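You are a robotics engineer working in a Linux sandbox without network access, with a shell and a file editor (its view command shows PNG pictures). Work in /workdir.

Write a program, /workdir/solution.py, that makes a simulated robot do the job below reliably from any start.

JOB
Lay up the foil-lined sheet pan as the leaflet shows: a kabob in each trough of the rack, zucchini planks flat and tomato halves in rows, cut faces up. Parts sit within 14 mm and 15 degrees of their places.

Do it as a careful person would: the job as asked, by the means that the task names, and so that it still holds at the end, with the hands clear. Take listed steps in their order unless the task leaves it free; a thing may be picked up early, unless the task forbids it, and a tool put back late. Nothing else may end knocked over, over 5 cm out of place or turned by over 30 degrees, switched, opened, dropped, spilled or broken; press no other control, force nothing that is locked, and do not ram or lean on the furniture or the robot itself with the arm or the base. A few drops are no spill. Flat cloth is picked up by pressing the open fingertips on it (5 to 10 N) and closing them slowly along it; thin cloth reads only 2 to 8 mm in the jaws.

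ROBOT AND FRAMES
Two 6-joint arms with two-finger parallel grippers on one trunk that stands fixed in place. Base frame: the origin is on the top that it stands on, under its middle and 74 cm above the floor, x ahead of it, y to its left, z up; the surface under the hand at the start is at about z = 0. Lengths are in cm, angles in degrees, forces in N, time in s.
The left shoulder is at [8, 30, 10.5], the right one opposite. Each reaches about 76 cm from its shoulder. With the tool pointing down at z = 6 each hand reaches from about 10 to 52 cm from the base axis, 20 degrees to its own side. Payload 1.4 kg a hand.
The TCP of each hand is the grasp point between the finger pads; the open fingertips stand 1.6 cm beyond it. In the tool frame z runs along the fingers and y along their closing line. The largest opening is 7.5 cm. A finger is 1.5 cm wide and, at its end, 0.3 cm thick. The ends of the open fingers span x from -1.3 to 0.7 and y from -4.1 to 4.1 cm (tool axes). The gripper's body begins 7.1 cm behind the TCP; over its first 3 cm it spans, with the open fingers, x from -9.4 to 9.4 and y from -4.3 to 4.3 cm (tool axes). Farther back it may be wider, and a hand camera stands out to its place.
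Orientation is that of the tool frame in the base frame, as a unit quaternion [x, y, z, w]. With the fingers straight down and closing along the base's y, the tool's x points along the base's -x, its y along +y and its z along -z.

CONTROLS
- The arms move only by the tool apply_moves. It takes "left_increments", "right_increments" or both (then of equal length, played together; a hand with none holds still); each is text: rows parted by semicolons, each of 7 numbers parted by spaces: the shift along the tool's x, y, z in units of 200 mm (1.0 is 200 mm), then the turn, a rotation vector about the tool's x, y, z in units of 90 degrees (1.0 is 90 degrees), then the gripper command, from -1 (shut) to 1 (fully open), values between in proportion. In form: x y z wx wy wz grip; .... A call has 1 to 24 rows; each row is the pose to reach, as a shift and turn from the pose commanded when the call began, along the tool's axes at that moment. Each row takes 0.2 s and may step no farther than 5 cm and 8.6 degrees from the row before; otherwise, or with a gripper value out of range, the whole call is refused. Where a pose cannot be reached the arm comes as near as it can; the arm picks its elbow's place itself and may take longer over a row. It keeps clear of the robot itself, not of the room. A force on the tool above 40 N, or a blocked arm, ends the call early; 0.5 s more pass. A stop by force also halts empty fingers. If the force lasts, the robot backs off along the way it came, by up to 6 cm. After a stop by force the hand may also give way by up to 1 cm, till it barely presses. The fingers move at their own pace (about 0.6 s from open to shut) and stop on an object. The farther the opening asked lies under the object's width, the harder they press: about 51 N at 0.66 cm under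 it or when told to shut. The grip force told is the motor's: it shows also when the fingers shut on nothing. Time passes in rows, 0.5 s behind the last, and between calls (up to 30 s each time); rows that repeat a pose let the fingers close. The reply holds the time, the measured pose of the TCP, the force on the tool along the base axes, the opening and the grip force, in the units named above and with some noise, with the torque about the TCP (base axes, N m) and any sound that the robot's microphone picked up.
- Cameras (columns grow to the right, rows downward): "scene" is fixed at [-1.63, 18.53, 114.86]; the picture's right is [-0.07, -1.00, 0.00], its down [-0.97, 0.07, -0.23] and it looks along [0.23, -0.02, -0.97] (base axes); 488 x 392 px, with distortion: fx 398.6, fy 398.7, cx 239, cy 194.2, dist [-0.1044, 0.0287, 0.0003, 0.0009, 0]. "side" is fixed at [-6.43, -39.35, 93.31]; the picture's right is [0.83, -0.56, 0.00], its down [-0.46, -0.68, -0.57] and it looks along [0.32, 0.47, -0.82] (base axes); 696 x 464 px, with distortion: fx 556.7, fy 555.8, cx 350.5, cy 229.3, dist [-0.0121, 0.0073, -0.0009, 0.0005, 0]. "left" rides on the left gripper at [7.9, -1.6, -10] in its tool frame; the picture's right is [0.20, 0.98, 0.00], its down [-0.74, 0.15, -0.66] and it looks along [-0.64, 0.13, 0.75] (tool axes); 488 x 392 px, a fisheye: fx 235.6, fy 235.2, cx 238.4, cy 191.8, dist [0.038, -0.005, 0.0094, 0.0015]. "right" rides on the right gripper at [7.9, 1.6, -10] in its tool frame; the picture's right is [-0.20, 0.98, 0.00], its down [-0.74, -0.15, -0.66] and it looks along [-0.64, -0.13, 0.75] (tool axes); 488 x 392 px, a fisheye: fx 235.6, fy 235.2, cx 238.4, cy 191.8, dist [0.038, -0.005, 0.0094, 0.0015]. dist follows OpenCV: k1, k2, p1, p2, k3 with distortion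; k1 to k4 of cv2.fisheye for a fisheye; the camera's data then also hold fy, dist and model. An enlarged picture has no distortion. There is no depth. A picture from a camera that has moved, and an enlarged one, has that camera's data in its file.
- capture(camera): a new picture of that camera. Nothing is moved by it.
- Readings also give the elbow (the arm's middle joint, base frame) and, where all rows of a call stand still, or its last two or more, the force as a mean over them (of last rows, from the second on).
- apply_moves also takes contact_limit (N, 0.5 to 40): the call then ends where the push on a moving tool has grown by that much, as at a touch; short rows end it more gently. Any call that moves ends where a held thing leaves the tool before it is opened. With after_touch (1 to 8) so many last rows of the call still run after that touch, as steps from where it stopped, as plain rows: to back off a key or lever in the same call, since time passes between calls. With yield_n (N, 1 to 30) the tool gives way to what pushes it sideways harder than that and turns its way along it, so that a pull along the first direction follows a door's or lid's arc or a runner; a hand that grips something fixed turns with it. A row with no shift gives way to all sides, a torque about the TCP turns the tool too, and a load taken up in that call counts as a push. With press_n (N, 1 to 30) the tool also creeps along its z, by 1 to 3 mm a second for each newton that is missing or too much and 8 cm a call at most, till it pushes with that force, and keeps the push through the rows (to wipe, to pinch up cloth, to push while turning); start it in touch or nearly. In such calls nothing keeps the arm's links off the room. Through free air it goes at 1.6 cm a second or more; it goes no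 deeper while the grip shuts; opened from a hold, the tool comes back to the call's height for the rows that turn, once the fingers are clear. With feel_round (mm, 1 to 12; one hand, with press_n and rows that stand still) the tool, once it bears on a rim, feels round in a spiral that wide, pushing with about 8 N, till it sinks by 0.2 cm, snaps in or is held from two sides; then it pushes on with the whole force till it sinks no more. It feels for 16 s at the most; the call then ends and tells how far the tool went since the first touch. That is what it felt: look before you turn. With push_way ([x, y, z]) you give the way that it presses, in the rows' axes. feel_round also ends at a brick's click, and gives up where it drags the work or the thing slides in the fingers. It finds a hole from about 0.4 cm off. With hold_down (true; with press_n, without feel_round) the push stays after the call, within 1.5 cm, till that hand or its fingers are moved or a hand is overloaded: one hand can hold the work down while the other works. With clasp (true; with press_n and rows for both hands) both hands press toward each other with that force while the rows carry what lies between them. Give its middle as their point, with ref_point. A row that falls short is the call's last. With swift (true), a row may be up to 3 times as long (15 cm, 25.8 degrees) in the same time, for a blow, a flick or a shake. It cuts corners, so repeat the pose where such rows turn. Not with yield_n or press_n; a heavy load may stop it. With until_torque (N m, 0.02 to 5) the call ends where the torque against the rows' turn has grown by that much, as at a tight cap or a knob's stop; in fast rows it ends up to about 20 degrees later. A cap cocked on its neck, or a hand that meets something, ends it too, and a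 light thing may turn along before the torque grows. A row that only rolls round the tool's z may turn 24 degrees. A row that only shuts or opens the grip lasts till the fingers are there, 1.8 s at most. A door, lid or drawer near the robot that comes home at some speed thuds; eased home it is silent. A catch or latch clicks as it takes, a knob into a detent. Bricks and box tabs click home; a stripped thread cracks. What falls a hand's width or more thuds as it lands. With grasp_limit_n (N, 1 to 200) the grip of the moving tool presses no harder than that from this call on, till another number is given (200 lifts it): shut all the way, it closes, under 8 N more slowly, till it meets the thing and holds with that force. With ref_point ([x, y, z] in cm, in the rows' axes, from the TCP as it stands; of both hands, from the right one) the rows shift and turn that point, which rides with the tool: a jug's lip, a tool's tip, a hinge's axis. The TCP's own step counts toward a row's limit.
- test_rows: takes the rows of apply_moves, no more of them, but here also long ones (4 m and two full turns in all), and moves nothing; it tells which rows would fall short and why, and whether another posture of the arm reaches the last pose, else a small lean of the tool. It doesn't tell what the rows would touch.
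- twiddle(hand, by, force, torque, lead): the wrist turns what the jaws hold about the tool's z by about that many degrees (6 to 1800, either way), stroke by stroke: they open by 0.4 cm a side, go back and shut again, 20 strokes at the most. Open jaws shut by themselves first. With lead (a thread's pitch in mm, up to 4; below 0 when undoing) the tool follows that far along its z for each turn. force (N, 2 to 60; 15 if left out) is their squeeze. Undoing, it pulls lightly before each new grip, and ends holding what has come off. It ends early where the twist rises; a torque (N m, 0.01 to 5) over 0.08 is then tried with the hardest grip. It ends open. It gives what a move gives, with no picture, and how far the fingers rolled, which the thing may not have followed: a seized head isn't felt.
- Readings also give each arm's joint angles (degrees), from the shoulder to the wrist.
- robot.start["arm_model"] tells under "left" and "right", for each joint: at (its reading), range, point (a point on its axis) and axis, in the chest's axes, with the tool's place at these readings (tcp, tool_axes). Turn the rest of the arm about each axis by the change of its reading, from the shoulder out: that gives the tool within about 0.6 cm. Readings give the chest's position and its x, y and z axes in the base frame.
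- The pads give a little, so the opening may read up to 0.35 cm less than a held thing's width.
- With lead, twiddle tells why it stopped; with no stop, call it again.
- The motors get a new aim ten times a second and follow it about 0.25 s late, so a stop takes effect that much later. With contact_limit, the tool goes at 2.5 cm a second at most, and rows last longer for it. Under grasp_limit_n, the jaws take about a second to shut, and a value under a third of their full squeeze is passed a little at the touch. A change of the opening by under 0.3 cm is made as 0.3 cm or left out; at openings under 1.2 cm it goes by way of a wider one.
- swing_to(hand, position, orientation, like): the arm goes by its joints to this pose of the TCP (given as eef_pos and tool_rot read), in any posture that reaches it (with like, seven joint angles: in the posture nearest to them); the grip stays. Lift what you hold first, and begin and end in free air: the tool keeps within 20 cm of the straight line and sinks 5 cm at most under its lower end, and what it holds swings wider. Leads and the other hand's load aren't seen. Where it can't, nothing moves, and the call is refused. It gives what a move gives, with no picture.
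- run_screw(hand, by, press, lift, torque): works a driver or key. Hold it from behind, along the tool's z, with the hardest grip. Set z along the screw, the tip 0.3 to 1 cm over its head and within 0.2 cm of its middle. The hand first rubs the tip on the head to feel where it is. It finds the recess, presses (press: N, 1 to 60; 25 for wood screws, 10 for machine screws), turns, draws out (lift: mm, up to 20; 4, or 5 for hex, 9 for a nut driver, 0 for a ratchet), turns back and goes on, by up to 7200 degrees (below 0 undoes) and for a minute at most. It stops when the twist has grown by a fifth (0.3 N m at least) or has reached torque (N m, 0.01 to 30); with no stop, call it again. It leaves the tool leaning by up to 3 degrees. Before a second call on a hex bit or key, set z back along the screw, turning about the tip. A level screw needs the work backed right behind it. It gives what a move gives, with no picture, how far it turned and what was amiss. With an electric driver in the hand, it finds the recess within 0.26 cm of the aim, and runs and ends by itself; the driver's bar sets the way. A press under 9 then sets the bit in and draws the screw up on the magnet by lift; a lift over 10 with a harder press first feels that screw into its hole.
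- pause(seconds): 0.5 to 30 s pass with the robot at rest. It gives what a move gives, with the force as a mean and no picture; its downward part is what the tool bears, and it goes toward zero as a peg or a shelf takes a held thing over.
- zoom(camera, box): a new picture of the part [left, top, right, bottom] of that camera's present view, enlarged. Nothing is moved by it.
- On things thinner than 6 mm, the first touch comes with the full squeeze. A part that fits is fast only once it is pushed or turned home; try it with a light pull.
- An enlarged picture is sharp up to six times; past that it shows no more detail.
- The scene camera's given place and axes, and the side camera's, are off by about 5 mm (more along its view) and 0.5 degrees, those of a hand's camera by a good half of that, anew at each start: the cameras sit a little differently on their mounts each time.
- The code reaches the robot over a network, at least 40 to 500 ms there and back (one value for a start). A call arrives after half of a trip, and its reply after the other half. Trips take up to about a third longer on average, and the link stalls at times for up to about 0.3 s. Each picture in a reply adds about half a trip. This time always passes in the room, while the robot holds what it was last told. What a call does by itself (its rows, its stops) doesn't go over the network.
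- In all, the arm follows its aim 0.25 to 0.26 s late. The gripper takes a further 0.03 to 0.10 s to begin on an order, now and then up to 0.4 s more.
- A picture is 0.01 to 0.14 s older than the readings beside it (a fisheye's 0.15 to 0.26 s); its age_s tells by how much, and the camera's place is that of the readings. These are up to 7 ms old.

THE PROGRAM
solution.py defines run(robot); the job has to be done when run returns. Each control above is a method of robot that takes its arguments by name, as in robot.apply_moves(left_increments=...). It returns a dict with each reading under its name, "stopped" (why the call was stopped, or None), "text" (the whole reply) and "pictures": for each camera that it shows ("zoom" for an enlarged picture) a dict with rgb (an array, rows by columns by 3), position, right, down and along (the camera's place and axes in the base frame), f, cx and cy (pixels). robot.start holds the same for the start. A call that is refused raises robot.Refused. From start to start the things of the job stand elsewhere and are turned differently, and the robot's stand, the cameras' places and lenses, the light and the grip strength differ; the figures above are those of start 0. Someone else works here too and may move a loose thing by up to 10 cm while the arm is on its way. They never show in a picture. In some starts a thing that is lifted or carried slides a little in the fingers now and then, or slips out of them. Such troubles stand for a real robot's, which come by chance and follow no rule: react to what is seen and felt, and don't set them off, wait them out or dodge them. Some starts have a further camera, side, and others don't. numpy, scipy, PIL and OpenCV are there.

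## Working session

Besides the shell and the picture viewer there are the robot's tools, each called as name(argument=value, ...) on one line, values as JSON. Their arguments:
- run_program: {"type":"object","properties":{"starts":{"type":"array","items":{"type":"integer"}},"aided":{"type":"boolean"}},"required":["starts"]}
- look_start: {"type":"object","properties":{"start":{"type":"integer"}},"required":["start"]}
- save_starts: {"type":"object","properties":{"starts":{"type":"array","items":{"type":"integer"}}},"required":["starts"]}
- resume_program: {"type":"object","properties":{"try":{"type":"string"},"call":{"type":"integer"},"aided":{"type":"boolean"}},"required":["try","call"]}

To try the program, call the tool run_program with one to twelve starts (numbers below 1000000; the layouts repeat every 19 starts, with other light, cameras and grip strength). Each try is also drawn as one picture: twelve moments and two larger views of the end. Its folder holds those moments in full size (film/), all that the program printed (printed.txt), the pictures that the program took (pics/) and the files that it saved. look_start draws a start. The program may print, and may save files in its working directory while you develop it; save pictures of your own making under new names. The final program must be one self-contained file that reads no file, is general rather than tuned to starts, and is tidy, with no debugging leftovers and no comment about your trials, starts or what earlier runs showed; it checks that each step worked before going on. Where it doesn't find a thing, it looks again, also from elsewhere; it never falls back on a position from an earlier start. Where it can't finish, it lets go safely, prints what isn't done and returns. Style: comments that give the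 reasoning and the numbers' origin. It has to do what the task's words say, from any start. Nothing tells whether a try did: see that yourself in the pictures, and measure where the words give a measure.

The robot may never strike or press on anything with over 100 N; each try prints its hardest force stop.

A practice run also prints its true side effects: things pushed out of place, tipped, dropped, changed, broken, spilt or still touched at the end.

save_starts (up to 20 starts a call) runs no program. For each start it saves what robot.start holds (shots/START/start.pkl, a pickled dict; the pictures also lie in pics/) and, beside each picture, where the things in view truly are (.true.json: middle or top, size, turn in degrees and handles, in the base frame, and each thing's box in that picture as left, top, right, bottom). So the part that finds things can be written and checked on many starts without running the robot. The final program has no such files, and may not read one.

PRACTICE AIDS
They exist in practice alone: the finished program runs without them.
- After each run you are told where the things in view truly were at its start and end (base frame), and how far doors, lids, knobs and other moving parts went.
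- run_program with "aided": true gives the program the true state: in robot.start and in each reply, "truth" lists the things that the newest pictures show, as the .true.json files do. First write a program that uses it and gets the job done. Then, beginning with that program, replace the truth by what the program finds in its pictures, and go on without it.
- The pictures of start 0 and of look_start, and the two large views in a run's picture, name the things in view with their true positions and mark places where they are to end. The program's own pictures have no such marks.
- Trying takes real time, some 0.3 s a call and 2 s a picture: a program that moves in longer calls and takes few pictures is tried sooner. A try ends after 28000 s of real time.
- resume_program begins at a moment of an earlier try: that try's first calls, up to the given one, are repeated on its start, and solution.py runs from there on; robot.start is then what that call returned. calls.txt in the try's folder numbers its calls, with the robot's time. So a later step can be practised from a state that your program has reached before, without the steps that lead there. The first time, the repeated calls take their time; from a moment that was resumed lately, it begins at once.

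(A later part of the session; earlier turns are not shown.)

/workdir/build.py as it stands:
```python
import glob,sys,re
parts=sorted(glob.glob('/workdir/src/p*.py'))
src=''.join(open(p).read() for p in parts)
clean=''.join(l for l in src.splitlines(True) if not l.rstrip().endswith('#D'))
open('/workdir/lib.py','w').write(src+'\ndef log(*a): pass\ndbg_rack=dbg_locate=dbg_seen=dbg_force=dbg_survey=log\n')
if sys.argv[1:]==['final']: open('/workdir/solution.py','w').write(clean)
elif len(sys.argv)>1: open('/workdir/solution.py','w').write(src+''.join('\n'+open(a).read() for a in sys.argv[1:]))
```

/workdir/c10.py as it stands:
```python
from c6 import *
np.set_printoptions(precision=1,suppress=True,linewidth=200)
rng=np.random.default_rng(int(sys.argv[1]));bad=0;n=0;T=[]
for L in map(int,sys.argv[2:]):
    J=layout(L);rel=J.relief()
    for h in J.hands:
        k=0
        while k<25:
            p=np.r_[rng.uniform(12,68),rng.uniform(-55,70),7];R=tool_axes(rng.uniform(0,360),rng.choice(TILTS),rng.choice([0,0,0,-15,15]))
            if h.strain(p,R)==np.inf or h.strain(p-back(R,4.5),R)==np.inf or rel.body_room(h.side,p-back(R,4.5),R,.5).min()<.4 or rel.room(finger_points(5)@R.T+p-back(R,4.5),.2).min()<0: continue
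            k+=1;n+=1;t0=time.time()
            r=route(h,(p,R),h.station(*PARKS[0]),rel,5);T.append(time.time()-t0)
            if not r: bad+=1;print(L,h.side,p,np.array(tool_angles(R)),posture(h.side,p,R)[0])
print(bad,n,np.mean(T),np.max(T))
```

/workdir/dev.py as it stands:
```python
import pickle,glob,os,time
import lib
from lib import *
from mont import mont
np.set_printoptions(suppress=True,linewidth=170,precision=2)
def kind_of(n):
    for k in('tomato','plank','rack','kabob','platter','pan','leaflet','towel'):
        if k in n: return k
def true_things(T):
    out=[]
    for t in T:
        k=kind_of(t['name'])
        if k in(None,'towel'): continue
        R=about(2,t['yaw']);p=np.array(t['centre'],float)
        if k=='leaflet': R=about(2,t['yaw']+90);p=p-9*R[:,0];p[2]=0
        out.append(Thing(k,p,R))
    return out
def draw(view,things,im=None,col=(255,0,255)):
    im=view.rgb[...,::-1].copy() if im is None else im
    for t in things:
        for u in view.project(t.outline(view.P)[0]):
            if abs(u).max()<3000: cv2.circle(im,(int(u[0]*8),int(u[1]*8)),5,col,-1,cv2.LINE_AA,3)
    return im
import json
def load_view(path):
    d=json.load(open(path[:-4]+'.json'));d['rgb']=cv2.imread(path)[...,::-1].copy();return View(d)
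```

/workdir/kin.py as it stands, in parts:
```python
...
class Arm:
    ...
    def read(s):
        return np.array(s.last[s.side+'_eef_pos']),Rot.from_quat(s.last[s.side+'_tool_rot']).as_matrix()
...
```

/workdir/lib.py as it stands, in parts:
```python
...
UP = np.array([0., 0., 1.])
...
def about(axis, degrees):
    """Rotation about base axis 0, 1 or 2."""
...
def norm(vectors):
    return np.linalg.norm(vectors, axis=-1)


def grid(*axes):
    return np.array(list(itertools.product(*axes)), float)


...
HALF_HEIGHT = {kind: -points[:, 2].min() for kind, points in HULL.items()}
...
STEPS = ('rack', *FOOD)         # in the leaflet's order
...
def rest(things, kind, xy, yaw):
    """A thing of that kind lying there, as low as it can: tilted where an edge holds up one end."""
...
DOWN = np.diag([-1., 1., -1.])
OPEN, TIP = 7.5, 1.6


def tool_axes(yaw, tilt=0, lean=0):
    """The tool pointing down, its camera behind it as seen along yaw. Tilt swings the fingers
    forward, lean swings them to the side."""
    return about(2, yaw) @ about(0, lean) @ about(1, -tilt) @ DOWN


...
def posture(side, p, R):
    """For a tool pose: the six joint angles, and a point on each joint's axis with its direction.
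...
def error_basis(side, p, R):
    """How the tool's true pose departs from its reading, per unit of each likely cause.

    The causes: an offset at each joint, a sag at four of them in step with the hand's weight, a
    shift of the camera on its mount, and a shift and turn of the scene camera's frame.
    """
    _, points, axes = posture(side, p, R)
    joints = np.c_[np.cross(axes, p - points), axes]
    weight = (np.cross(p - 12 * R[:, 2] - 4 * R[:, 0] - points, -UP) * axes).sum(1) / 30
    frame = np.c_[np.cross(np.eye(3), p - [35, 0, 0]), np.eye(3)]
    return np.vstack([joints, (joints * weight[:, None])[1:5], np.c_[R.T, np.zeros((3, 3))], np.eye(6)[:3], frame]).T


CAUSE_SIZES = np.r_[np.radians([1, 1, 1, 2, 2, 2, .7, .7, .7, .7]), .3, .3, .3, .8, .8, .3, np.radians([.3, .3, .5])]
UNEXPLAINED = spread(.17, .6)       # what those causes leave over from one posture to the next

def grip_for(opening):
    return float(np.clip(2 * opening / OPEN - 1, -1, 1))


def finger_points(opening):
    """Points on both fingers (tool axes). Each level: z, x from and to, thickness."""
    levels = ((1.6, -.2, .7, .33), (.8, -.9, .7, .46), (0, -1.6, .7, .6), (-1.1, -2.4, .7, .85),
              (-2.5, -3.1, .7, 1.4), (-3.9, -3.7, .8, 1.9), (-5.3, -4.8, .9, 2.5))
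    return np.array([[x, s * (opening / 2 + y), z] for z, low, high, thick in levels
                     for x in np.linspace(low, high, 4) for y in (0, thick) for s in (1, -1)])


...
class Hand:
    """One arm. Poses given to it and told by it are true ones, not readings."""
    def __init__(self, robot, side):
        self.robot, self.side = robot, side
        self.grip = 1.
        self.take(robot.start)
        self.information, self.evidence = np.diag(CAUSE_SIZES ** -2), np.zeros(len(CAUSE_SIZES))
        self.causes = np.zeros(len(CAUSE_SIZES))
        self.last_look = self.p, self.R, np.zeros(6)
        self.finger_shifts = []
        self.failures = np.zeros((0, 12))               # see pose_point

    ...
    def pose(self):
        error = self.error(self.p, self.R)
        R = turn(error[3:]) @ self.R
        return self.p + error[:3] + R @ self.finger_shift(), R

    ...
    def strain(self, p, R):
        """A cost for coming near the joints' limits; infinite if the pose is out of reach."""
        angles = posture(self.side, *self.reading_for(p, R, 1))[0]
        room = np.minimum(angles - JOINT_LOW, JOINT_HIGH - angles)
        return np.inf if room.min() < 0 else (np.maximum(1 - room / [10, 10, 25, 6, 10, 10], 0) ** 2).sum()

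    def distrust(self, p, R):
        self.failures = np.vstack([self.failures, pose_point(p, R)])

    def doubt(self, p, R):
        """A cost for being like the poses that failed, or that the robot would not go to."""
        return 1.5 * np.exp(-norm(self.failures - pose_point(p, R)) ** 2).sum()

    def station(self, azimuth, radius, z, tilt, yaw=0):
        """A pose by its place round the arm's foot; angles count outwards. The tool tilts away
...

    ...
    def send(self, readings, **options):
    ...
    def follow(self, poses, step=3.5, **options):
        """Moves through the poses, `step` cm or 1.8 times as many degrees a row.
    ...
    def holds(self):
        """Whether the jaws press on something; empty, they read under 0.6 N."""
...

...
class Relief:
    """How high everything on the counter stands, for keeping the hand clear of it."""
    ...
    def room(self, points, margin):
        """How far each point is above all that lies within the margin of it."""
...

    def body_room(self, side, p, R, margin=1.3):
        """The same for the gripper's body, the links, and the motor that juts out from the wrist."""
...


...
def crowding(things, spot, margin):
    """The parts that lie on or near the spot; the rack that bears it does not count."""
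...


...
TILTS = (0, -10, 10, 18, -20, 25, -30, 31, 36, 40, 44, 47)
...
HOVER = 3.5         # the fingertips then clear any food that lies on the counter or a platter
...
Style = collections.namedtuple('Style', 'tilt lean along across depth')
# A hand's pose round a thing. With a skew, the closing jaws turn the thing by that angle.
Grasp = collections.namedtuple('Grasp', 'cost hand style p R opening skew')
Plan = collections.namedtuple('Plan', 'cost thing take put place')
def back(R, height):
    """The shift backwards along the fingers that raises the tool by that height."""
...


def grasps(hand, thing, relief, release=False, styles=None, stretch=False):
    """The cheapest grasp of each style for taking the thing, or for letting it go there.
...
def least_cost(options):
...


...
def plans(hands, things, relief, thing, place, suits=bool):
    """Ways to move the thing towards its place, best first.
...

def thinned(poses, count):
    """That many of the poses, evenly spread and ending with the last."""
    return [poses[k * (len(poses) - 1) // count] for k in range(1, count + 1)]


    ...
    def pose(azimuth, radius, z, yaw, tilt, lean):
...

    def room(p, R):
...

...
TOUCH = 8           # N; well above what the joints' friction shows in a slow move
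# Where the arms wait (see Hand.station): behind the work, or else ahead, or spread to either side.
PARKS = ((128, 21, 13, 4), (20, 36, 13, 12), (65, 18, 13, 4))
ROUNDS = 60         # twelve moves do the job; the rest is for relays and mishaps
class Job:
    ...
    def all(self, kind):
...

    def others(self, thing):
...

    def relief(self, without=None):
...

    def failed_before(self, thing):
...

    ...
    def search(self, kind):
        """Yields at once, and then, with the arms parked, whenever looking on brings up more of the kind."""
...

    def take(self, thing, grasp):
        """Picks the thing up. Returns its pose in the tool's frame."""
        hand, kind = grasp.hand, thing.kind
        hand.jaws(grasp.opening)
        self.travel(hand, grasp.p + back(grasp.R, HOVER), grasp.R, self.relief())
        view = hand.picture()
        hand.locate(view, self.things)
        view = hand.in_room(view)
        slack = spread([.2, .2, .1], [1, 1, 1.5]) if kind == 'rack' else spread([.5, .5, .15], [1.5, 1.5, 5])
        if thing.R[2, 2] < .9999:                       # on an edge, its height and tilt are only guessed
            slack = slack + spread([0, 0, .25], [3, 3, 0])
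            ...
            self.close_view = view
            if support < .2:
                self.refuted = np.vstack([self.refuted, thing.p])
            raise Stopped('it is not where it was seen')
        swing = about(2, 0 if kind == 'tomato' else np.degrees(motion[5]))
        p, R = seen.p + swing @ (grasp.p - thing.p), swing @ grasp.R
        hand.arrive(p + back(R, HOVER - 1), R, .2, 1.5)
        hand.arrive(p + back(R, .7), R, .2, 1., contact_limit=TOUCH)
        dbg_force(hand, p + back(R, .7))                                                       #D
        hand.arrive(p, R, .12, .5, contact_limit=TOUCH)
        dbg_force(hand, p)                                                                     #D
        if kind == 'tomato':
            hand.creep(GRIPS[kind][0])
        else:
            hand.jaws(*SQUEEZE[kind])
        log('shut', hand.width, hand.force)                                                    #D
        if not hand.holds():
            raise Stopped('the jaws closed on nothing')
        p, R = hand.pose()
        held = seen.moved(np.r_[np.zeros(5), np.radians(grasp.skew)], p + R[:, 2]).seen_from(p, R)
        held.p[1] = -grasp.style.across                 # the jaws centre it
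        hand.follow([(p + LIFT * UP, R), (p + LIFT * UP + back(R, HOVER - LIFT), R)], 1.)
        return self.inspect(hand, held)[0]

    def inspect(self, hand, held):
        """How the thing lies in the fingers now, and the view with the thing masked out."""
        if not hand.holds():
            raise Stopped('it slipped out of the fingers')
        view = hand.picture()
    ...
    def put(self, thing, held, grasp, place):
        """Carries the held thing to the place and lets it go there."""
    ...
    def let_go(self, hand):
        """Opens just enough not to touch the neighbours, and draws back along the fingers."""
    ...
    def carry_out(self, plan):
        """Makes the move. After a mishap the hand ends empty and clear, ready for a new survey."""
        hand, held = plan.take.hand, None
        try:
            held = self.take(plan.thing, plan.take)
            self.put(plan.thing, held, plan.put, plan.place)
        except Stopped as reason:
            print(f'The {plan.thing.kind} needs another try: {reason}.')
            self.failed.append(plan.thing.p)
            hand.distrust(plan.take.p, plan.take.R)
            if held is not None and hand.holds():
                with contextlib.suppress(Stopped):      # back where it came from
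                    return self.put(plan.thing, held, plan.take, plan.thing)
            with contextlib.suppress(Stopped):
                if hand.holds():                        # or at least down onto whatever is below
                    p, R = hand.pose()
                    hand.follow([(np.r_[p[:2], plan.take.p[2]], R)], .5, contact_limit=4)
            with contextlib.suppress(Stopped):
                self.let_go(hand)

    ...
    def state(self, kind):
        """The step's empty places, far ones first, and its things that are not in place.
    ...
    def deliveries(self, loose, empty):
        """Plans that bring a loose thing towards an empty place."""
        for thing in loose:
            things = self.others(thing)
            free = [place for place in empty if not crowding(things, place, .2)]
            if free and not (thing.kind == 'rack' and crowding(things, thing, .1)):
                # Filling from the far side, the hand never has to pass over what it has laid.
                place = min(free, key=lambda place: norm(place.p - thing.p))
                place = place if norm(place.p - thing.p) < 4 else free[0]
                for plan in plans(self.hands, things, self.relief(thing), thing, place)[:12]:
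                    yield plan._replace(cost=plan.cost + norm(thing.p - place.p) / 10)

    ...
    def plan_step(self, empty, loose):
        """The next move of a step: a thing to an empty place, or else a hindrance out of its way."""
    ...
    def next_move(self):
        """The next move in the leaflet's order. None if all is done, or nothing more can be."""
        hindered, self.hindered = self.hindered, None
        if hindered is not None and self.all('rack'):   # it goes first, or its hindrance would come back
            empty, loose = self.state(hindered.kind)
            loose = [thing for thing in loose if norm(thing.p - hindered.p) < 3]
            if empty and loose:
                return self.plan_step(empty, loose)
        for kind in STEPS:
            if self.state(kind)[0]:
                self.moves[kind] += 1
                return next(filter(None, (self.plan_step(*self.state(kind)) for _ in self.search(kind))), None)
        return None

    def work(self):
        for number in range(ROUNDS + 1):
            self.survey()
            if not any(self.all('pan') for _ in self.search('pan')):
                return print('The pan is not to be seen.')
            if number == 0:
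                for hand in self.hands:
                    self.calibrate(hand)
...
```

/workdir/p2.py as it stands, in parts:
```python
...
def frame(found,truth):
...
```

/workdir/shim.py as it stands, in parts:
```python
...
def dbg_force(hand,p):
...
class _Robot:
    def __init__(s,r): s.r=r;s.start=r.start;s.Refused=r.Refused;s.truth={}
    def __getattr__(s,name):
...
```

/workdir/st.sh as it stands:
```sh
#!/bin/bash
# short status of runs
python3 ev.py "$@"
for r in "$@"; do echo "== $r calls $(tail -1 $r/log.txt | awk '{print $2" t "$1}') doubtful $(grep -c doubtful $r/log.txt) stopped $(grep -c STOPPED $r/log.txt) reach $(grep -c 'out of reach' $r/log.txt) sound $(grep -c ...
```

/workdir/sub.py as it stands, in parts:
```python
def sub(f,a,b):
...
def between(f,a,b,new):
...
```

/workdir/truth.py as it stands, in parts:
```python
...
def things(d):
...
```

View /workdir/m.png

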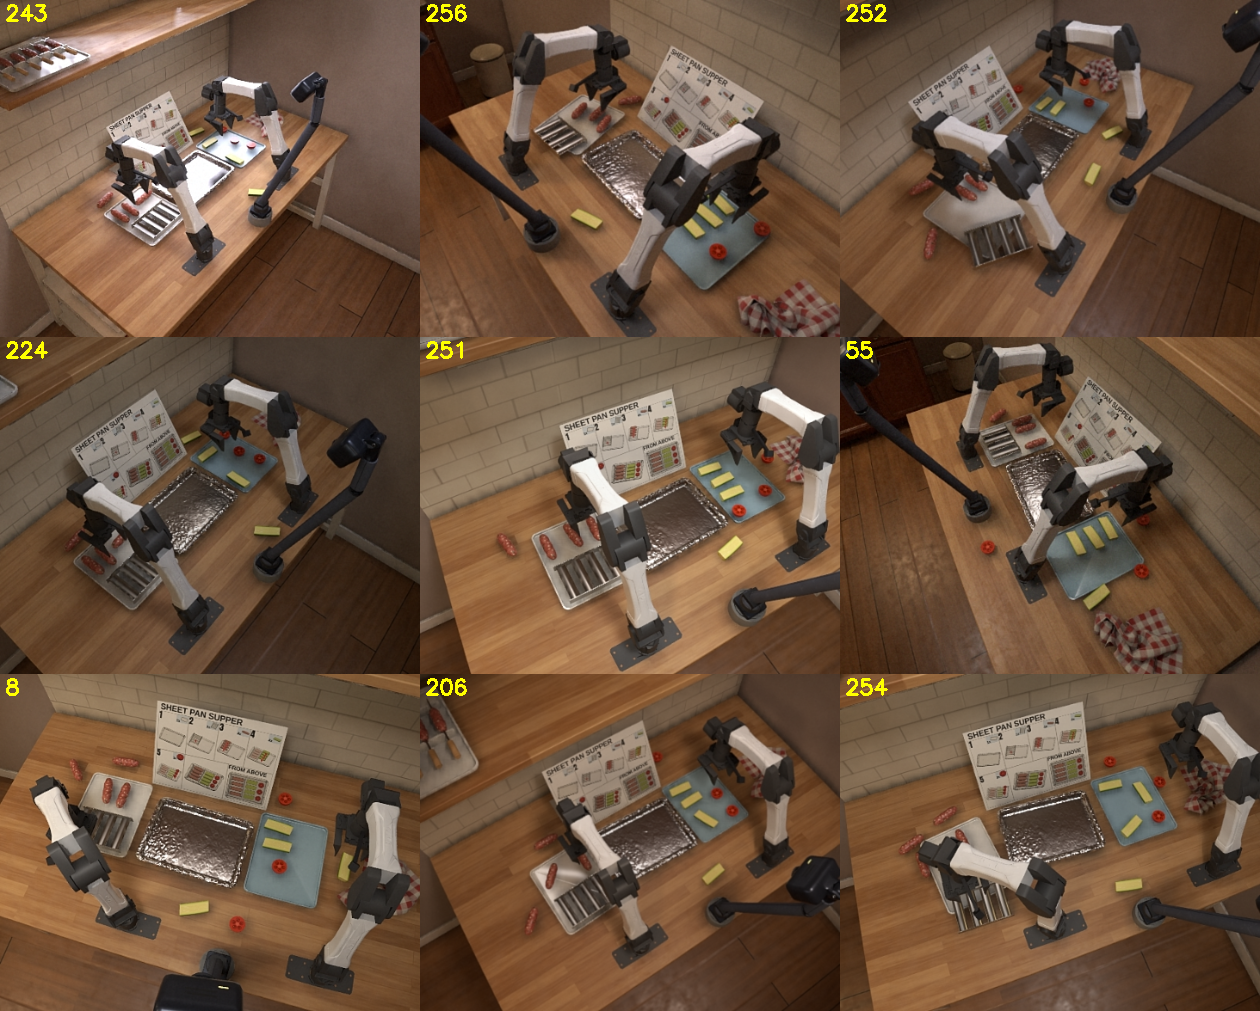

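```bash
cd /workdir
cat > o9.py <<'E'
from dev import *
from truth import things
st=pickle.load(open('shots/0/start.pkl','rb'))
class FR: start=st
H=[Hand(FR,s) for s in ('left','right')]
def arm(h,park):
    p,R=h.station(*park);pts=posture(h.side,p,R)[1]
    ch=np.vstack([pts[0]*[1,1,0],pts[:5],p-8*R[:,2]+4*R[:,0],p])
    return np.vstack([np.linspace(a,b,8) for a,b in zip(ch,ch[1:])])
def hidden(P,links,G):
    d=(G-P)/norm(G-P)[:,None]
    return norm(np.cross((links-P)[None],d[:,None])).min(1)<4.5
G=[]
for n in range(19):
    for t in true_things(things(f'shots/{n}')):
        if t.kind in STEPS: G.append(t.p)
G=np.array(G)
PAN=np.vstack([grid(np.linspace(-12,12,7),np.linspace(-17,17,9),[1])+t.p for n in range(19) for t in true_things(things(f'shots/{n}')) if t.kind=='pan'])
cams={d[6:]:np.array(pickle.load(open(d+'/start.pkl','rb'))['pictures']['scene']['position']) for d in glob.glob('shots/*')}
ob=['243','256','252','224','251','55']
for h in H:
    print(h.side)
    for park in [(128,21,13,4),(140,28,13,8),(140,36,13,12),(140,44,13,25),(140,52,13,40),(90,44,13,25),(20,36,13,12),(65,18,13,4)]:
        L=arm(h,park);r={n:(hidden(P,L,G).mean()*100,hidden(P,L,PAN).mean()*100) for n,P in cams.items()}
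        o=np.array([v for n,v in r.items() if n not in ob])
        print(park,'strain %.1f'%h.strain(*h.station(*park)),'room %.0f'%Relief([],np.zeros((0,3))).body_room(h.side,*h.station(*park)).min(),'usual mean',o.mean(0).round(1),'max',o.max(0).round(1),' '.join('%s:%.0f/%.0f'%(n,*r[n]) for n in ob))
E
python3 o9.py
```

```text
left
(128, 21, 13, 4) strain 0.0 room 18 usual mean [0.1 0.2] max [0.9 1.3] 243:4/25 256:0/0 252:2/4 224:1/6 251:1/5 55:0/0
(140, 28, 13, 8) strain 0.4 room 19 usual mean [0. 0.] max [0.  0.3] 243:1/17 256:0/0 252:1/1 224:0/1 251:0/1 55:0/0
(140, 36, 13, 12) strain 0.4 room 19 usual mean [0. 0.] max [0. 0.] 243:1/5 256:0/0 252:0/0 224:0/0 251:0/0 55:0/0
(140, 44, 13, 25) strain 0.4 room 17 usual mean [0. 0.] max [0. 0.] 243:1/2 256:0/0 252:0/0 224:0/0 251:0/0 55:0/0
(140, 52, 13, 40) strain 0.4 room 13 usual mean [0. 0.] max [0. 0.] 243:1/1 256:0/0 252:0/0 224:0/0 251:0/0 55:0/0
(90, 44, 13, 25) strain 0.0 room 17 usual mean [0.1 0. ] max [0.9 0.2] 243:12/17 256:0/0 252:2/1 224:3/1 251:1/1 55:0/0
(20, 36, 13, 12) strain 0.0 room 19 usual mean [14.   2.3] max [18.4 12.4] 243:5/38 256:4/0 252:15/37 224:16/21 251:18/16 55:4/0
(65, 18, 13, 4) strain 0.0 room 18 usual mean [1.1 0.2] max [6.6 1.8] 243:18/62 256:0/0 252:14/16 224:11/12 251:11/8 55:0/0
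right
(128, 21, 13, 4) strain 0.0 room 18 usual mean [0.3 0. ] max [0.9 0. ] 243:0/0 256:5/5 252:0/0 224:0/0 251:0/0 55:5/1
(140, 28, 13, 8) strain 0.4 room 19 usual mean [0.1 0. ] max [0.4 0. ] 243:0/0 256:4/1 252:0/0 224:0/0 251:0/0 55:2/0
(140, 36, 13, 12) strain 0.4 room -78 usual mean [0. 0.] max [0.4 0. ] 243:0/0 256:0/0 252:0/0 224:0/0 251:0/0 55:0/0
(140, 44, 13, 25) strain 0.4 room -79 usual mean [0. 0.] max [0. 0.] 243:0/0 256:0/0 252:0/0 224:0/0 251:0/0 55:0/0
(140, 52, 13, 40) strain 0.4 room -82 usual mean [0. 0.] max [0. 0.] 243:0/0 256:0/0 252:0/0 224:0/0 251:0/0 55:0/0
(90, 44, 13, 25) strain 0.0 room -82 usual mean [0.2 0. ] max [0.4 0. ] 243:0/0 256:2/0 252:0/0 224:0/0 251:0/0 55:1/0
(20, 36, 13, 12) strain 0.0 room 19 usual mean [2.5 0. ] max [9.6 0. ] 243:1/0 256:30/9 252:1/0 224:1/0 251:1/0 55:30/9
(65, 18, 13, 4) strain 0.0 room 18 usual mean [0.3 0. ] max [1.8 0. ] 243:0/0 256:23/6 252:0/0 224:0/0 251:0/0 55:12/1
```

```bash
cd /workdir; sed -n '1,26p;50,90p' shim.py | cut -c1-220; cat sub.py
```

```text
import pickle,time,traceback
np.set_printoptions(suppress=True,linewidth=170,precision=2)
LOG=open('log.txt','w');STATE={'n':0,'truth':None,'t':0};REC=[]
def log(*a):
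    print('%4d %3d'%(STATE['t'],STATE['n']),*[round(float(x),2) if isinstance(x,(float,np.floating)) else x for x in a],file=LOG,flush=True)
def _draw(view,things,im=None,col=(255,0,255)):
    im=view.rgb[...,::-1].copy() if im is None else im
    for t in things:
        for u in view.project(t.outline(view.P)[0]):
            if abs(u).max()<3000: cv2.circle(im,(int(u[0]*8),int(u[1]*8)),5,col,-1,cv2.LINE_AA,3)
    return im
def dbg_locate(hand,view,near,motion,p,score,cov):
    log('  locate',hand.side,'m',motion*[1,1,1,57,57,57],'score',score,'sd',np.sqrt(cov[:3,:3].trace()/3))
    cv2.imwrite('%03d_loc.jpg'%STATE['n'],_draw(view,[t.moved(motion,p) for t in near]))
def dbg_seen(hand,view,seen,motion,support):
    log('  seen',seen.kind,seen.p,'m',motion*[1,1,1,57,57,57],'support',support)
    cv2.imwrite('%03d_seen.jpg'%STATE['n'],_draw(view,[seen],col=(0,255,255)))
RACKS=[]
def dbg_rack(job,view,rack,match,fixtures):
    T=job.robot.truth.get(STATE['n'],[]);tr=[t for t in T if 'rack' in t['name']]
    log('rack',rack.p,rack.yaw,'match',match,'truth',[(t['centre'],t['yaw']) for t in tr])
    v=copy.copy(view);v.maps=None;v.free=None
    RACKS.append((v,T,[(t.kind,t.p,t.R) for t in fixtures],(rack.p,rack.R),match))
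    pickle.dump([(r[0].__dict__,*r[1:]) for r in RACKS],open('racks.pkl','wb'))
def dbg_force(hand,p):
    log('  at',hand.pose()[0]-p,'F',hand.reply[hand.side+'_wrist_force'])
            for line in r.get('text','').split('\n'):
                if 'sound' in line or 'short' in line or 'leant' in line or 'touch' in line: log('  TEXT',line[:200])
            return r
        return call
_run=run
def run(robot):
    r=_Robot(robot)
    try: _run(r)
    except Exception: log(traceback.format_exc());print(traceback.format_exc()[-600:])
    finally: pickle.dump(r.truth,open('truth.pkl','wb'))
def sub(f,a,b):
    f='/workdir/src/'+[n for n in __import__('os').listdir('/workdir/src') if n.startswith(f)][0]
    s=open(f).read();assert s.count(a)==1,(f,a,s.count(a));open(f,'w').write(s.replace(a,b))
def between(f,a,b,new):
    f='/workdir/src/'+[n for n in __import__('os').listdir('/workdir/src') if n.startswith(f)][0]
    s=open(f).read();assert s.count(a)==1,(f,a,s.count(a));i=s.index(a);j=s.index(b,i) if b else len(s);open(f,'w').write(s[:i]+new+s[j:])
```

```bash
cd /workdir; cat > e8.py <<'E'
from sub import *
# park far back
sub('p6',"PARKS = ((128, 21, 13, 4),","PARKS = ((140, 35, 13, 25),")
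sub('p6',"# Where the arms wait (see Hand.station): behind the work, or else ahead, or spread to either side.",
"# Where the arms wait (see Hand.station). Stretched backwards, they hide next to nothing even from a\n# scene camera that stands far to one side. To look again, they go ahead, or spread to the sides.")
# frame error follows the camera's geometry
sub('p4',"""CAUSE_SIZES = np.r_[np.radians([1, 1, 1, 2, 2, 2, .7, .7, .7, .7]), .3, .3, .3, .8, .8, .3, np.radians([.3, .3, .5])]
UNEXPLAINED""",'''def cause_sizes(eye):
    """How large each cause is apt to be. The scene camera's aim is off by about 0.4 degrees each
    way, which shifts the counter the more, the farther and flatter it is seen."""
    shift = np.radians(.4) * norm(eye - MIDDLE) ** 2 / eye[2]
    return np.r_[np.radians([1, 1, 1, 2, 2, 2, .7, .7, .7, .7]), .3, .3, .3, shift, shift, .3, np.radians([.3, .3, .5])]


UNEXPLAINED''')
sub('p4',"np.cross(np.eye(3), p - [35, 0, 0])","np.cross(np.eye(3), p - MIDDLE)")
sub('p4',"OPEN, TIP = 7.5, 1.6\n","OPEN, TIP = 7.5, 1.6\nMIDDLE = np.array([35., 10., 0.])       # of the work, roughly\n")
sub('p4',"""        self.information, self.evidence = np.diag(CAUSE_SIZES ** -2), np.zeros(len(CAUSE_SIZES))
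        self.causes = np.zeros(len(CAUSE_SIZES))
""","""        sizes = cause_sizes(np.array(robot.start['pictures']['scene']['position']))
        self.information, self.evidence, self.causes = np.diag(sizes ** -2), np.zeros(len(sizes)), np.zeros(len(sizes))
""")
# drags
sub('p5',"""# A hand's pose round a thing. With a skew, the closing jaws turn the thing by that angle.
""","""# A hand's pose round a thing. With a skew, the closing jaws turn the thing by that angle. With no
# style, the fingertips only rest on its top.
""")
sub('p5','''def thinned(poses, count):''','''def drags(hands, things, relief, thing):
    """Plans that draw a long thing 2.5 cm aside under the fingertips, to where it is easy to grasp.

    This frees one that lies so close along a rim that no finger gets in between.
    """
    for way in range(0, 360, 45):
        spot = rest(things, thing.kind, thing.p[:2] + 2.5 * about(2, thing.yaw + way)[:2, 0], thing.yaw)
        if spot.p[2] > thing.p[2] + .05 or crowding(things, spot, .1):
            continue
        onward = min(least_cost(grasps(hand, spot, relief).values()) for hand in hands)
        for hand, yaw, tilt in itertools.product(hands, (90, -90), TILTS) if onward < 2 else ():
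            R = tool_axes(thing.yaw + yaw, tilt)
            ends = np.array([thing.p, spot.p]) + HALF_HEIGHT[thing.kind] * UP - R @ [.25, 0, TIP]
            cost = hand.doubt(ends[0], R) + (tilt / 30) ** 2 + sum(hand.strain(p, R) for p in (*ends, *(ends + back(R, HOVER))))
            if cost < np.inf and all(min(relief.body_room(hand.side, p, R).min(),
                                         relief.room(finger_points(3) @ R.T + p, .5).min()) > .3 for p in ends):
                yield Plan(cost + onward + 1.5, thing, *(Grasp(0, hand, None, p, R, 3., 0) for p in ends), spot)


def thinned(poses, count):''')
sub('p6','''    def take(self, thing, grasp):
        """Picks the thing up. Returns its pose in the tool's frame."""
''','''    def approach(self, thing, grasp):
        """Brings the hand to 0.7 cm short of the grasp. Returns the thing and the grasp's pose as
        the hand's camera has corrected them."""
''')
sub('p6','''        dbg_force(hand, p + back(R, .7))                                                       #D
''','''        dbg_force(hand, p + back(R, .7))                                                       #D
        return seen, p, R

    def drag(self, plan):
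        """Slides the thing along under a light press of the fingertips."""
        hand = plan.take.hand
        self.approach(plan.thing, plan.take)
        hand.send([(hand.p, hand.R)] * 8, press_n=2)
        dbg_force(hand, plan.take.p)                                                           #D
        p, R = hand.pose()
        hand.follow([(p + plan.put.p - plan.take.p, R)], .25, press_n=2)
        dbg_force(hand, plan.put.p)                                                            #D
        self.things = self.others(plan.thing) + [plan.place]
        self.let_go(hand)

    def take(self, thing, grasp):
        """Picks the thing up. Returns its pose in the tool's frame."""
        hand, kind = grasp.hand, thing.kind
        seen, p, R = self.approach(thing, grasp)
''')
sub('p6','''        try:
            held = self.take(plan.thing, plan.take)
''','''        try:
            if plan.take.style is None:
                return self.drag(plan)
            held = self.take(plan.thing, plan.take)
''')
sub('p6','''            if held is not None and hand.holds():
''','''            if held is not None and hand.holds():
                hand.distrust(plan.put.p, plan.put.R)
''')
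sub('p6','''                for plan in plans(self.hands, things, self.relief(thing), thing, place)[:12]:
''','''                ground = self.hands, things, self.relief(thing), thing
                options = plans(*ground, place)[:12]
                stuck = all(plan.take.cost > 2 and self.failed_before(thing) for plan in options)
                if stuck and thing.kind in ('kabob', 'plank'):
                    options += drags(*ground)
                for plan in options:
''')
sub('p6','''        for kind in STEPS:
            if self.state(kind)[0]:
                self.moves[kind] += 1
                return next(filter(None, (self.plan_step(*self.state(kind)) for _ in self.search(kind))), None)
        return None
''','''        for kind in STEPS:
            for _ in self.search(kind):
                empty, loose = self.state(kind)
                if not empty:
                    break
                plan = self.plan_step(empty, loose)
                if plan is not None:
                    self.moves[kind] += 1
                    return plan
            else:
                return None
        return None
''')
s=open('shim.py').read()
s=s.replace("s.r=r;s.start=r.start;","s.r=r;s.start=r.start if 'scene' in r.start.get('pictures',{}) else r.capture(camera='scene');")
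open('shim.py','w').write(s)
E
python3 e8.py; python3 build.py shim.py; sed -n '590,598p' runs/049_start70/calls.txt; (timeout 500 python3 c10.py 1 0 3 6 > d1.txt 2>&1 &) ; timeout 500 python3 c6.py 0 8 17 > d2.txt 2>&1; sleep 8; cat d1.txt d2.txt
```

```text
590 1110.7 s apply_moves
591 1111.0 s zoom
592 1111.5 s zoom
593 1112.0 s zoom
594 1112.5 s zoom
595 1113.1 s zoom
596 1113.6 s zoom
597 1114.4 s zoom
598 1150.1 s apply_moves
3 right [ 13.  -46.5   7. ] [ 70.4 -30.    0. ] [-24.8 -33.9 151.   60.  -29.9  95.9]
1 150 0.22718042373657227 0.9079563617706299
== 0
12 moves The pan is laid up as the leaflet shows.
== 8
kabob [52.8 68.3]  l [36.   0.   0.   0.   0.9] [0.   0.   5.1  1.44 1.98]  5.3
kabob [60.9 51.5]  l [0.  0.  0.  0.  0.6] [22.    0.    3.7   4.    0.45]  4.8
plank [ 41.4 -32.3]  r [18.  0.  0.  0.  1.] [0.   0.   4.3  1.69 0.6 ]  1.9
tomato [60.7 -8.5]  r [36.   0.   0.   0.   1.2] [0.   0.   6.6  1.44 1.44]  2.8
12 moves The pan is laid up as the leaflet shows.
== 17
plank [ 22.8 -47.6]  r [0.   0.   0.   0.   0.75] [0.   0.   4.3  1.65 0.5 ]  1.5
12 moves The pan is laid up as the leaflet shows.
```

resume_program(try="runs/049_start70", call=590, aided=true)

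```text
start 70: the program ran to its end; ended at 1111 s after 1 calls; force stops 0; side effects: none; picture: runs/053_start70/film.png
truly, at the start (base frame, cm): foil-lined sheet pan middle [38.2, 17.8, 1.2], turned 2.0 degrees; kabob rack middle [25.0, 47.6, 1.8], turned 25.0 degrees; shaped beef kabob middle [47.1, 56.3, 1.9], turned 148.0 degrees; zucchini plank middle [17.8, 11.2, 0.9], turned 89.0 degrees; shaped beef kabob middle [61.5, 52.1, 1.5], turned 45.0 degrees; zucchini plank middle [36.1, -8.4, 1.3], turned -93.0 degrees; shaped beef kabob middle [36.9, 69.9, 1.5], turned 155.0 degrees; zucchini plank middle [46.9, -19.1, 1.3], turned 179.0 degrees; shaped beef kabob middle [48.3, 42.0, 1.9], turned -6.0 degrees; zucchini plank middle [49.3, -8.4, 1.3], turned -95.0 degrees; tomato half middle [16.2, 0.8, 1.2], turned -113.0 degrees; tomato half middle [27.4, -14.5, 1.6], turned 56.0 degrees; tomato half middle [57.8, -12.7, 1.2], turned -11.0 degrees; checked tea towel middle [35.6, -44.0, 1.8], its own corners [[32.6, -36.0, 0.1], [26.8, -41.8, 1.8], [42.5, -54.5, 0.1], [49.5, -39.7, 0.1]], 33% lying open; vegetable platter middle [39.4, -13.5, 0.6], turned -90.0 degrees; meat platter middle [39.4, 49.5, 0.6], turned -90.0 degrees
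truly, at the end (base frame, cm): foil-lined sheet pan middle [38.3, 17.8, 1.2], turned 2.0 degrees; kabob rack middle [38.0, 26.2, 1.7], turned 92.0 degrees; shaped beef kabob middle [40.4, 26.1, 2.9], turned 92.0 degrees; zucchini plank middle [24.3, 11.7, 0.9], turned 90.0 degrees; shaped beef kabob middle [30.9, 26.0, 2.9], turned -88.0 degrees; zucchini plank middle [45.9, 14.2, 1.3], turned -88.0 degrees; shaped beef kabob middle [35.5, 26.1, 2.9], turned 92.0 degrees; zucchini plank middle [36.0, 13.9, 1.3], turned -88.0 degrees; shaped beef kabob middle [45.1, 26.3, 2.9], turned 92.0 degrees; zucchini plank middle [41.1, 14.1, 1.3], turned -88.0 degrees; tomato half middle [16.2, 0.8, 1.2], turned -113.0 degrees; tomato half middle [27.4, -14.5, 1.6], turned 56.0 degrees; tomato half middle [57.8, -12.7, 1.2], turned -11.0 degrees; checked tea towel middle [35.6, -44.0, 1.8], its own corners [[32.6, -36.0, 0.1], [26.8, -41.8, 1.8], [42.5, -54.5, 0.1], [49.5, -39.7, 0.1]], 33% lying open
Traceback (most recent call last):
  File "solution.py", line 1753, in run
    try: _run(r)
         ~~~~^^^
  File "solution.py", line 1693, in run
    job = Job(robot)
  File "solution.py", line 1268, in __init__
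    self.hands = [Hand(robot, side) for side in ('left', 'right')]
                  ~~~~^^^^^^^^^^^^^
  File "solution.py", line 738, in __init__
    self.take(robot.start)
    ~~~~~~~~~^^^^^^^^^^^^^
  File "solution.py", line 746, in take
    self.p = np.array(reply[self.side + '_eef_pos'], float)
                      ~~~~~^^^^^^^^^^^^^^^^^^^^^^^^
KeyError: 'left_eef_pos'
```

```bash
cd /workdir; sed -i "s/else r.capture(camera='scene');/else {**r.start,**r.capture(camera='scene')};/" shim.py; python3 build.py shim.py; wc -l solution.py
```

```text
1755 solution.py
```

resume_program(try="runs/049_start70", call=590, aided=true)

```text
start 70: the program ran to its end; ended at 1852 s after 346 calls; force stops 0; side effects: none; picture: runs/054_start70/film.png
truly, at the start (base frame, cm): foil-lined sheet pan middle [38.2, 17.8, 1.2], turned 2.0 degrees; kabob rack middle [25.0, 47.6, 1.8], turned 25.0 degrees; shaped beef kabob middle [47.1, 56.3, 1.9], turned 148.0 degrees; zucchini plank middle [17.8, 11.2, 0.9], turned 89.0 degrees; shaped beef kabob middle [61.5, 52.1, 1.5], turned 45.0 degrees; zucchini plank middle [36.1, -8.4, 1.3], turned -93.0 degrees; shaped beef kabob middle [36.9, 69.9, 1.5], turned 155.0 degrees; zucchini plank middle [46.9, -19.1, 1.3], turned 179.0 degrees; shaped beef kabob middle [48.3, 42.0, 1.9], turned -6.0 degrees; zucchini plank middle [49.3, -8.4, 1.3], turned -95.0 degrees; tomato half middle [16.2, 0.8, 1.2], turned -113.0 degrees; tomato half middle [27.4, -14.5, 1.6], turned 56.0 degrees; tomato half middle [57.8, -12.7, 1.2], turned -11.0 degrees; checked tea towel middle [35.6, -44.0, 1.8], its own corners [[32.6, -36.0, 0.1], [26.8, -41.8, 1.8], [42.5, -54.5, 0.1], [49.5, -39.7, 0.1]], 33% lying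 open; vegetable platter middle [39.4, -13.5, 0.6], turned -90.0 degrees; meat platter middle [39.4, 49.5, 0.6], turned -90.0 degrees
truly, at the end (base frame, cm): foil-lined sheet pan middle [38.3, 17.8, 1.2], turned 2.0 degrees; kabob rack middle [38.0, 26.2, 1.7], turned 92.0 degrees; shaped beef kabob middle [40.4, 26.1, 2.9], turned 92.0 degrees; zucchini plank middle [31.1, 13.7, 1.3], turned 93.0 degrees; shaped beef kabob middle [30.9, 26.0, 2.9], turned -88.0 degrees; zucchini plank middle [45.9, 14.2, 1.3], turned -88.0 degrees; shaped beef kabob middle [35.5, 26.1, 2.9], turned 92.0 degrees; zucchini plank middle [36.0, 13.9, 1.3], turned -88.0 degrees; shaped beef kabob middle [45.1, 26.3, 2.9], turned 92.0 degrees; zucchini plank middle [41.1, 14.1, 1.3], turned -88.0 degrees; tomato half middle [45.5, 6.2, 1.6], turned 103.0 degrees; tomato half middle [38.7, 5.9, 1.6], turned -148.0 degrees; tomato half middle [32.7, 5.9, 1.6], turned 13.0 degrees
The pan is laid up as the leaflet shows.
```

```bash
cd /workdir; ./st.sh runs/054_* | cut -c1-220; grep -vE "survey|rack \[|pan check" runs/054_start70/log.txt | cut -c1-190 | head -64
```

```text
054_start70 r1 0.09 (-0.0 -0.1) 0° k4 0.28 (-0.0 -0.2) 0° p4 0.38 (+0.1 -0.2) 1° t3 0.54 (+0.3 +0.0) 0° | moves 12 search 0 tilted [2, 7, 173, 7]
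== runs/054_start70 calls 345 t 1847 doubtful 0 stopped 1 reach 0 sound 0
1129  11   wide [-0.22 -1.94  0.58 -2.36  1.8  -0.13] 21.22 against 19.94
1129  11   locate left m [-0.34 -1.9   0.53 -2.33  1.44 -0.32] score 19.94 sd 1.41
1133  13   locate left m [ 0.74 -0.58  0.06  1.36  1.27  1.07] score 27.33 sd 0.47
1139  15   locate left m [ 0.23  0.53 -0.28 -0.16  0.2   0.82] score 40.79 sd 0.4
1144  17   locate left m [-0.4  -0.09 -0.23  0.01  0.35  0.16] score 76.99 sd 0.31
1165  22   locate right m [ 0.6  -1.43  0.48 -2.5   0.1   3.41] score 61.32 sd 1.39
1170  24   locate right m [ 0.56 -0.67 -0.4   0.01  1.08 -0.7 ] score 49.77 sd 0.38
1174  26   locate right m [-0.04 -0.22  0.15  0.29  0.55  0.27] score 78.35 sd 0.26
1179  28   locate right m [-0.36 -0.12 -0.03  0.38 -0.48 -0.11] score 40.55 sd 0.28
1188  38 MOVE plank [23.95 12.77  0.9 ] 89.34 -> [21.45 12.8   0.9 ] left None lean 0.0 skew 0 3.0 0 0
1214  42   locate left m [ 0.61 -0.36  0.08 -0.35  0.02  0.48] score 51.49 sd 0.33
1214  42   seen plank [23.89 12.74  1.  ] m [-0.07 -0.03  0.1   0.18 -0.19 -0.62] support 0.61
1218  44   at [ 0.03 -0.05 -0.12] F [-0.3, -0.6, 0.3]
1220  45   at [-0.08 -0.08  0.18] F [-0.5, 1.1, 0.5]
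1224  46   at [-0.02 -0.02 -0.16] F [0.4, -0.5, 1.3]
1225  47 opened 3.71
1237  59 MOVE plank [23.98 12.84  0.9 ] 89.7 -> [21.48 12.86  0.9 ] left None lean 0.0 skew 0 3.0 0 0
1263  63   locate left m [ 0.13 -0.1   0.    0.07 -0.22  0.46] score 45.75 sd 0.22
1263  63   seen plank [23.93 12.82  1.  ] m [-0.05 -0.02  0.1   0.21 -0.25 -0.29] support 0.58
1267  65   at [-0.05 -0.01 -0.09] F [-0.9, 0.7, 0.2]
1269  66   at [-0.1   0.01  0.35] F [-0.1, -0.3, 1.0]
1272  67   at [-0.05  0.01 -0.08] F [1.6, 0.1, 0.3]
1273  68 opened 3.72
1286  80 MOVE plank [24.01 12.83  0.9 ] 89.88 -> [21.51 12.83  0.9 ] left None lean 0.0 skew 0 3.0 0 0
1311  84   locate left m [ 0.08 -0.05  0.01  0.02 -0.14  0.28] score 48.21 sd 0.2
1311  84   seen plank [23.95 12.8   1.01] m [-0.05 -0.02  0.11  0.2  -0.28 -0.48] support 0.62
1315  86   at [ 0.04 -0.09 -0.08] F [-0.9, 0.6, 0.1]
1317  87   at [ 0.01 -0.1   0.18] F [-0.5, 0.4, 0.3]
1320  88   at [ 0.07 -0.13  0.02] F [0.9, -0.1, 1.3]
1322  89 opened 3.74
1334 101 MOVE plank [23.77 12.84  0.9 ] 89.71 -> [21.27 12.86  0.9 ] left None lean 0.0 skew 0 3.0 0 0
1360 105   locate left m [ 0.09  0.   -0.   -0.12  0.04  0.24] score 47.33 sd 0.2
1360 105   seen plank [23.75 12.71  0.97] m [-0.03 -0.13  0.07  0.16 -0.03 -0.13] support 0.55
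1364 107   at [-0.09 -0.04  0.13] F [-0.6, 0.2, 0.3]
1366 108   at [-0.15 -0.15  0.39] F [-0.1, -0.4, 1.0]
1369 109   at [-0.18 -0.17 -0.12] F [1.5, -0.6, -0.2]
1370 110 opened 3.65
1383 122 MOVE plank [23.8  12.83  0.9 ] 89.33 -> [21.3  12.86  0.9 ] left None lean 0.0 skew 0 3.0 0 0
1409 126   locate left m [ 0.03 -0.03  0.01 -0.02 -0.05  0.16] score 47.54 sd 0.19
1409 126   seen plank [23.77 12.72  0.97] m [-0.03 -0.12  0.07  0.13 -0.06 -0.23] support 0.53
1413 128   at [-0.08 -0.03  0.  ] F [0.0, -0.2, 0.1]
1415 129   at [-0.11 -0.16  0.25] F [0.5, 0.3, -0.2]
1418 130   at [-0.08 -0.13 -0.07] F [1.0, -0.5, 0.0]
1419 131 opened 3.67
1432 143 MOVE plank [23.94 12.79  0.9 ] 89.56 -> [21.44 12.8   0.9 ] left None lean 0.0 skew 0 3.0 0 0
1457 147   locate left m [-0.01 -0.06 -0.02  0.04 -0.14  0.24] score 44.69 sd 0.19
1457 147   seen plank [23.88 12.74  0.97] m [-0.06 -0.05  0.07  0.12 -0.1  -0.31] support 0.55
1461 149   at [ 0.06 -0.09  0.15] F [-0.6, -0.4, 0.9]
1464 150   at [-0.08 -0.1   0.36] F [0.3, -0.1, 0.1]
1467 151   at [ 0.04 -0.08 -0.06] F [1.0, -0.9, 0.4]
1468 152 opened 3.72
1480 164 MOVE plank [23.99 12.79  0.9 ] 89.88 -> [21.49 12.8   0.9 ] left None lean 0.0 skew 0 3.0 0 0
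1507 168   locate left m [-0.03 -0.07  0.01  0.09 -0.14  0.24] score 45.27 sd 0.18
1507 168   seen plank [23.88 12.78  0.97] m [-0.1  -0.01  0.07  0.16 -0.1  -0.63] support 0.54
1512 171   at [ 0.04 -0.06 -0.12] F [-0.5, 0.1, 0.3]
1514 172   at [-0.08 -0.06  0.16] F [-0.1, 0.1, 0.4]
1517 173   at [ 0.09  0.02 -0.01] F [0.0, -0.1, -0.2]
1518 174 opened 3.74
1531 186 MOVE plank [23.96 12.8   0.9 ] 89.33 -> [21.46 12.83  0.9 ] left None lean 0.0 skew 0 3.0 0 0
1558 190   locate left m [ 0.02 -0.06 -0.03  0.05 -0.17  0.27] score 47.66 sd 0.18
1558 190   seen plank [23.9  12.76  0.95] m [-0.06 -0.04  0.05  0.1  -0.13 -0.37] support 0.54
1563 193   at [-0.1   0.04 -0.1 ] F [0.4, -0.7, -0.1]
1565 194   at [-0.14  0.05  0.07] F [0.4, -0.4, 0.0]
1568 195   at [ 0.4  -0.09 -0.01] F [0.2, -0.5, 0.9]
```

```bash
cd /workdir
sed -n '1,2p;630,638p' runs/054_start70/calls.txt; wc -l runs/054_start70/calls.txt; cat > x1.py <<'E'
def run(robot):
    np.set_printoptions(suppress=True,precision=2,linewidth=170)
    robot.start={**robot.start,**robot.capture(camera='scene')}
    h=Hand(robot,'left');h.grip=grip_for(3)
    def show(tag):
        r=robot.pause(seconds=.5);h.take(r)
        t=[(x['centre'],x['yaw']) for x in robot.capture(camera='left')['truth'] if 'plank' in x['name'] and x['centre'][0]<28]
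        print(tag,h.p,r['left_wrist_force'],t)
    show('start');p0=h.p.copy();R0=h.R.copy()
    for N,d in ((3,-1),(4,-1),(5,-1),(6,-1)):
        h.send([(h.p,h.R)]*16,press_n=N);print(' ',h.reply['left_wrist_force'],h.reply['text'].split('\n')[-1][:150]);show('press %d'%N)
        h.follow([(h.p+[2.*d,0,0],h.R)],.2,press_n=N);print(' ',h.reply['left_wrist_force']);show('slid')
        h.follow([(np.r_[h.p[:2],p0[2]+.5],R0)],1)
        t=[x['centre'] for x in robot.capture(camera='left')['truth'] if 'plank' in x['name'] and x['centre'][0]<28][0]
        q=p0+[t[0]-24.3,t[1]-11.7,0];h.follow([(q+[0,0,.5],R0),(q,R0)],1);h.follow([(q,R0)],1)
E
python3 build.py x1.py
```

```text
1 5.4 s apply_moves
2 11.2 s apply_moves
630 1205.5 s apply_moves
631 1211.2 s apply_moves
632 1214.7 s apply_moves
633 1215.0 s capture
634 1216.7 s apply_moves
635 1218.5 s apply_moves
636 1220.9 s apply_moves
637 1224.0 s apply_moves
638 1225.2 s apply_moves
936 runs/054_start70/calls.txt
```

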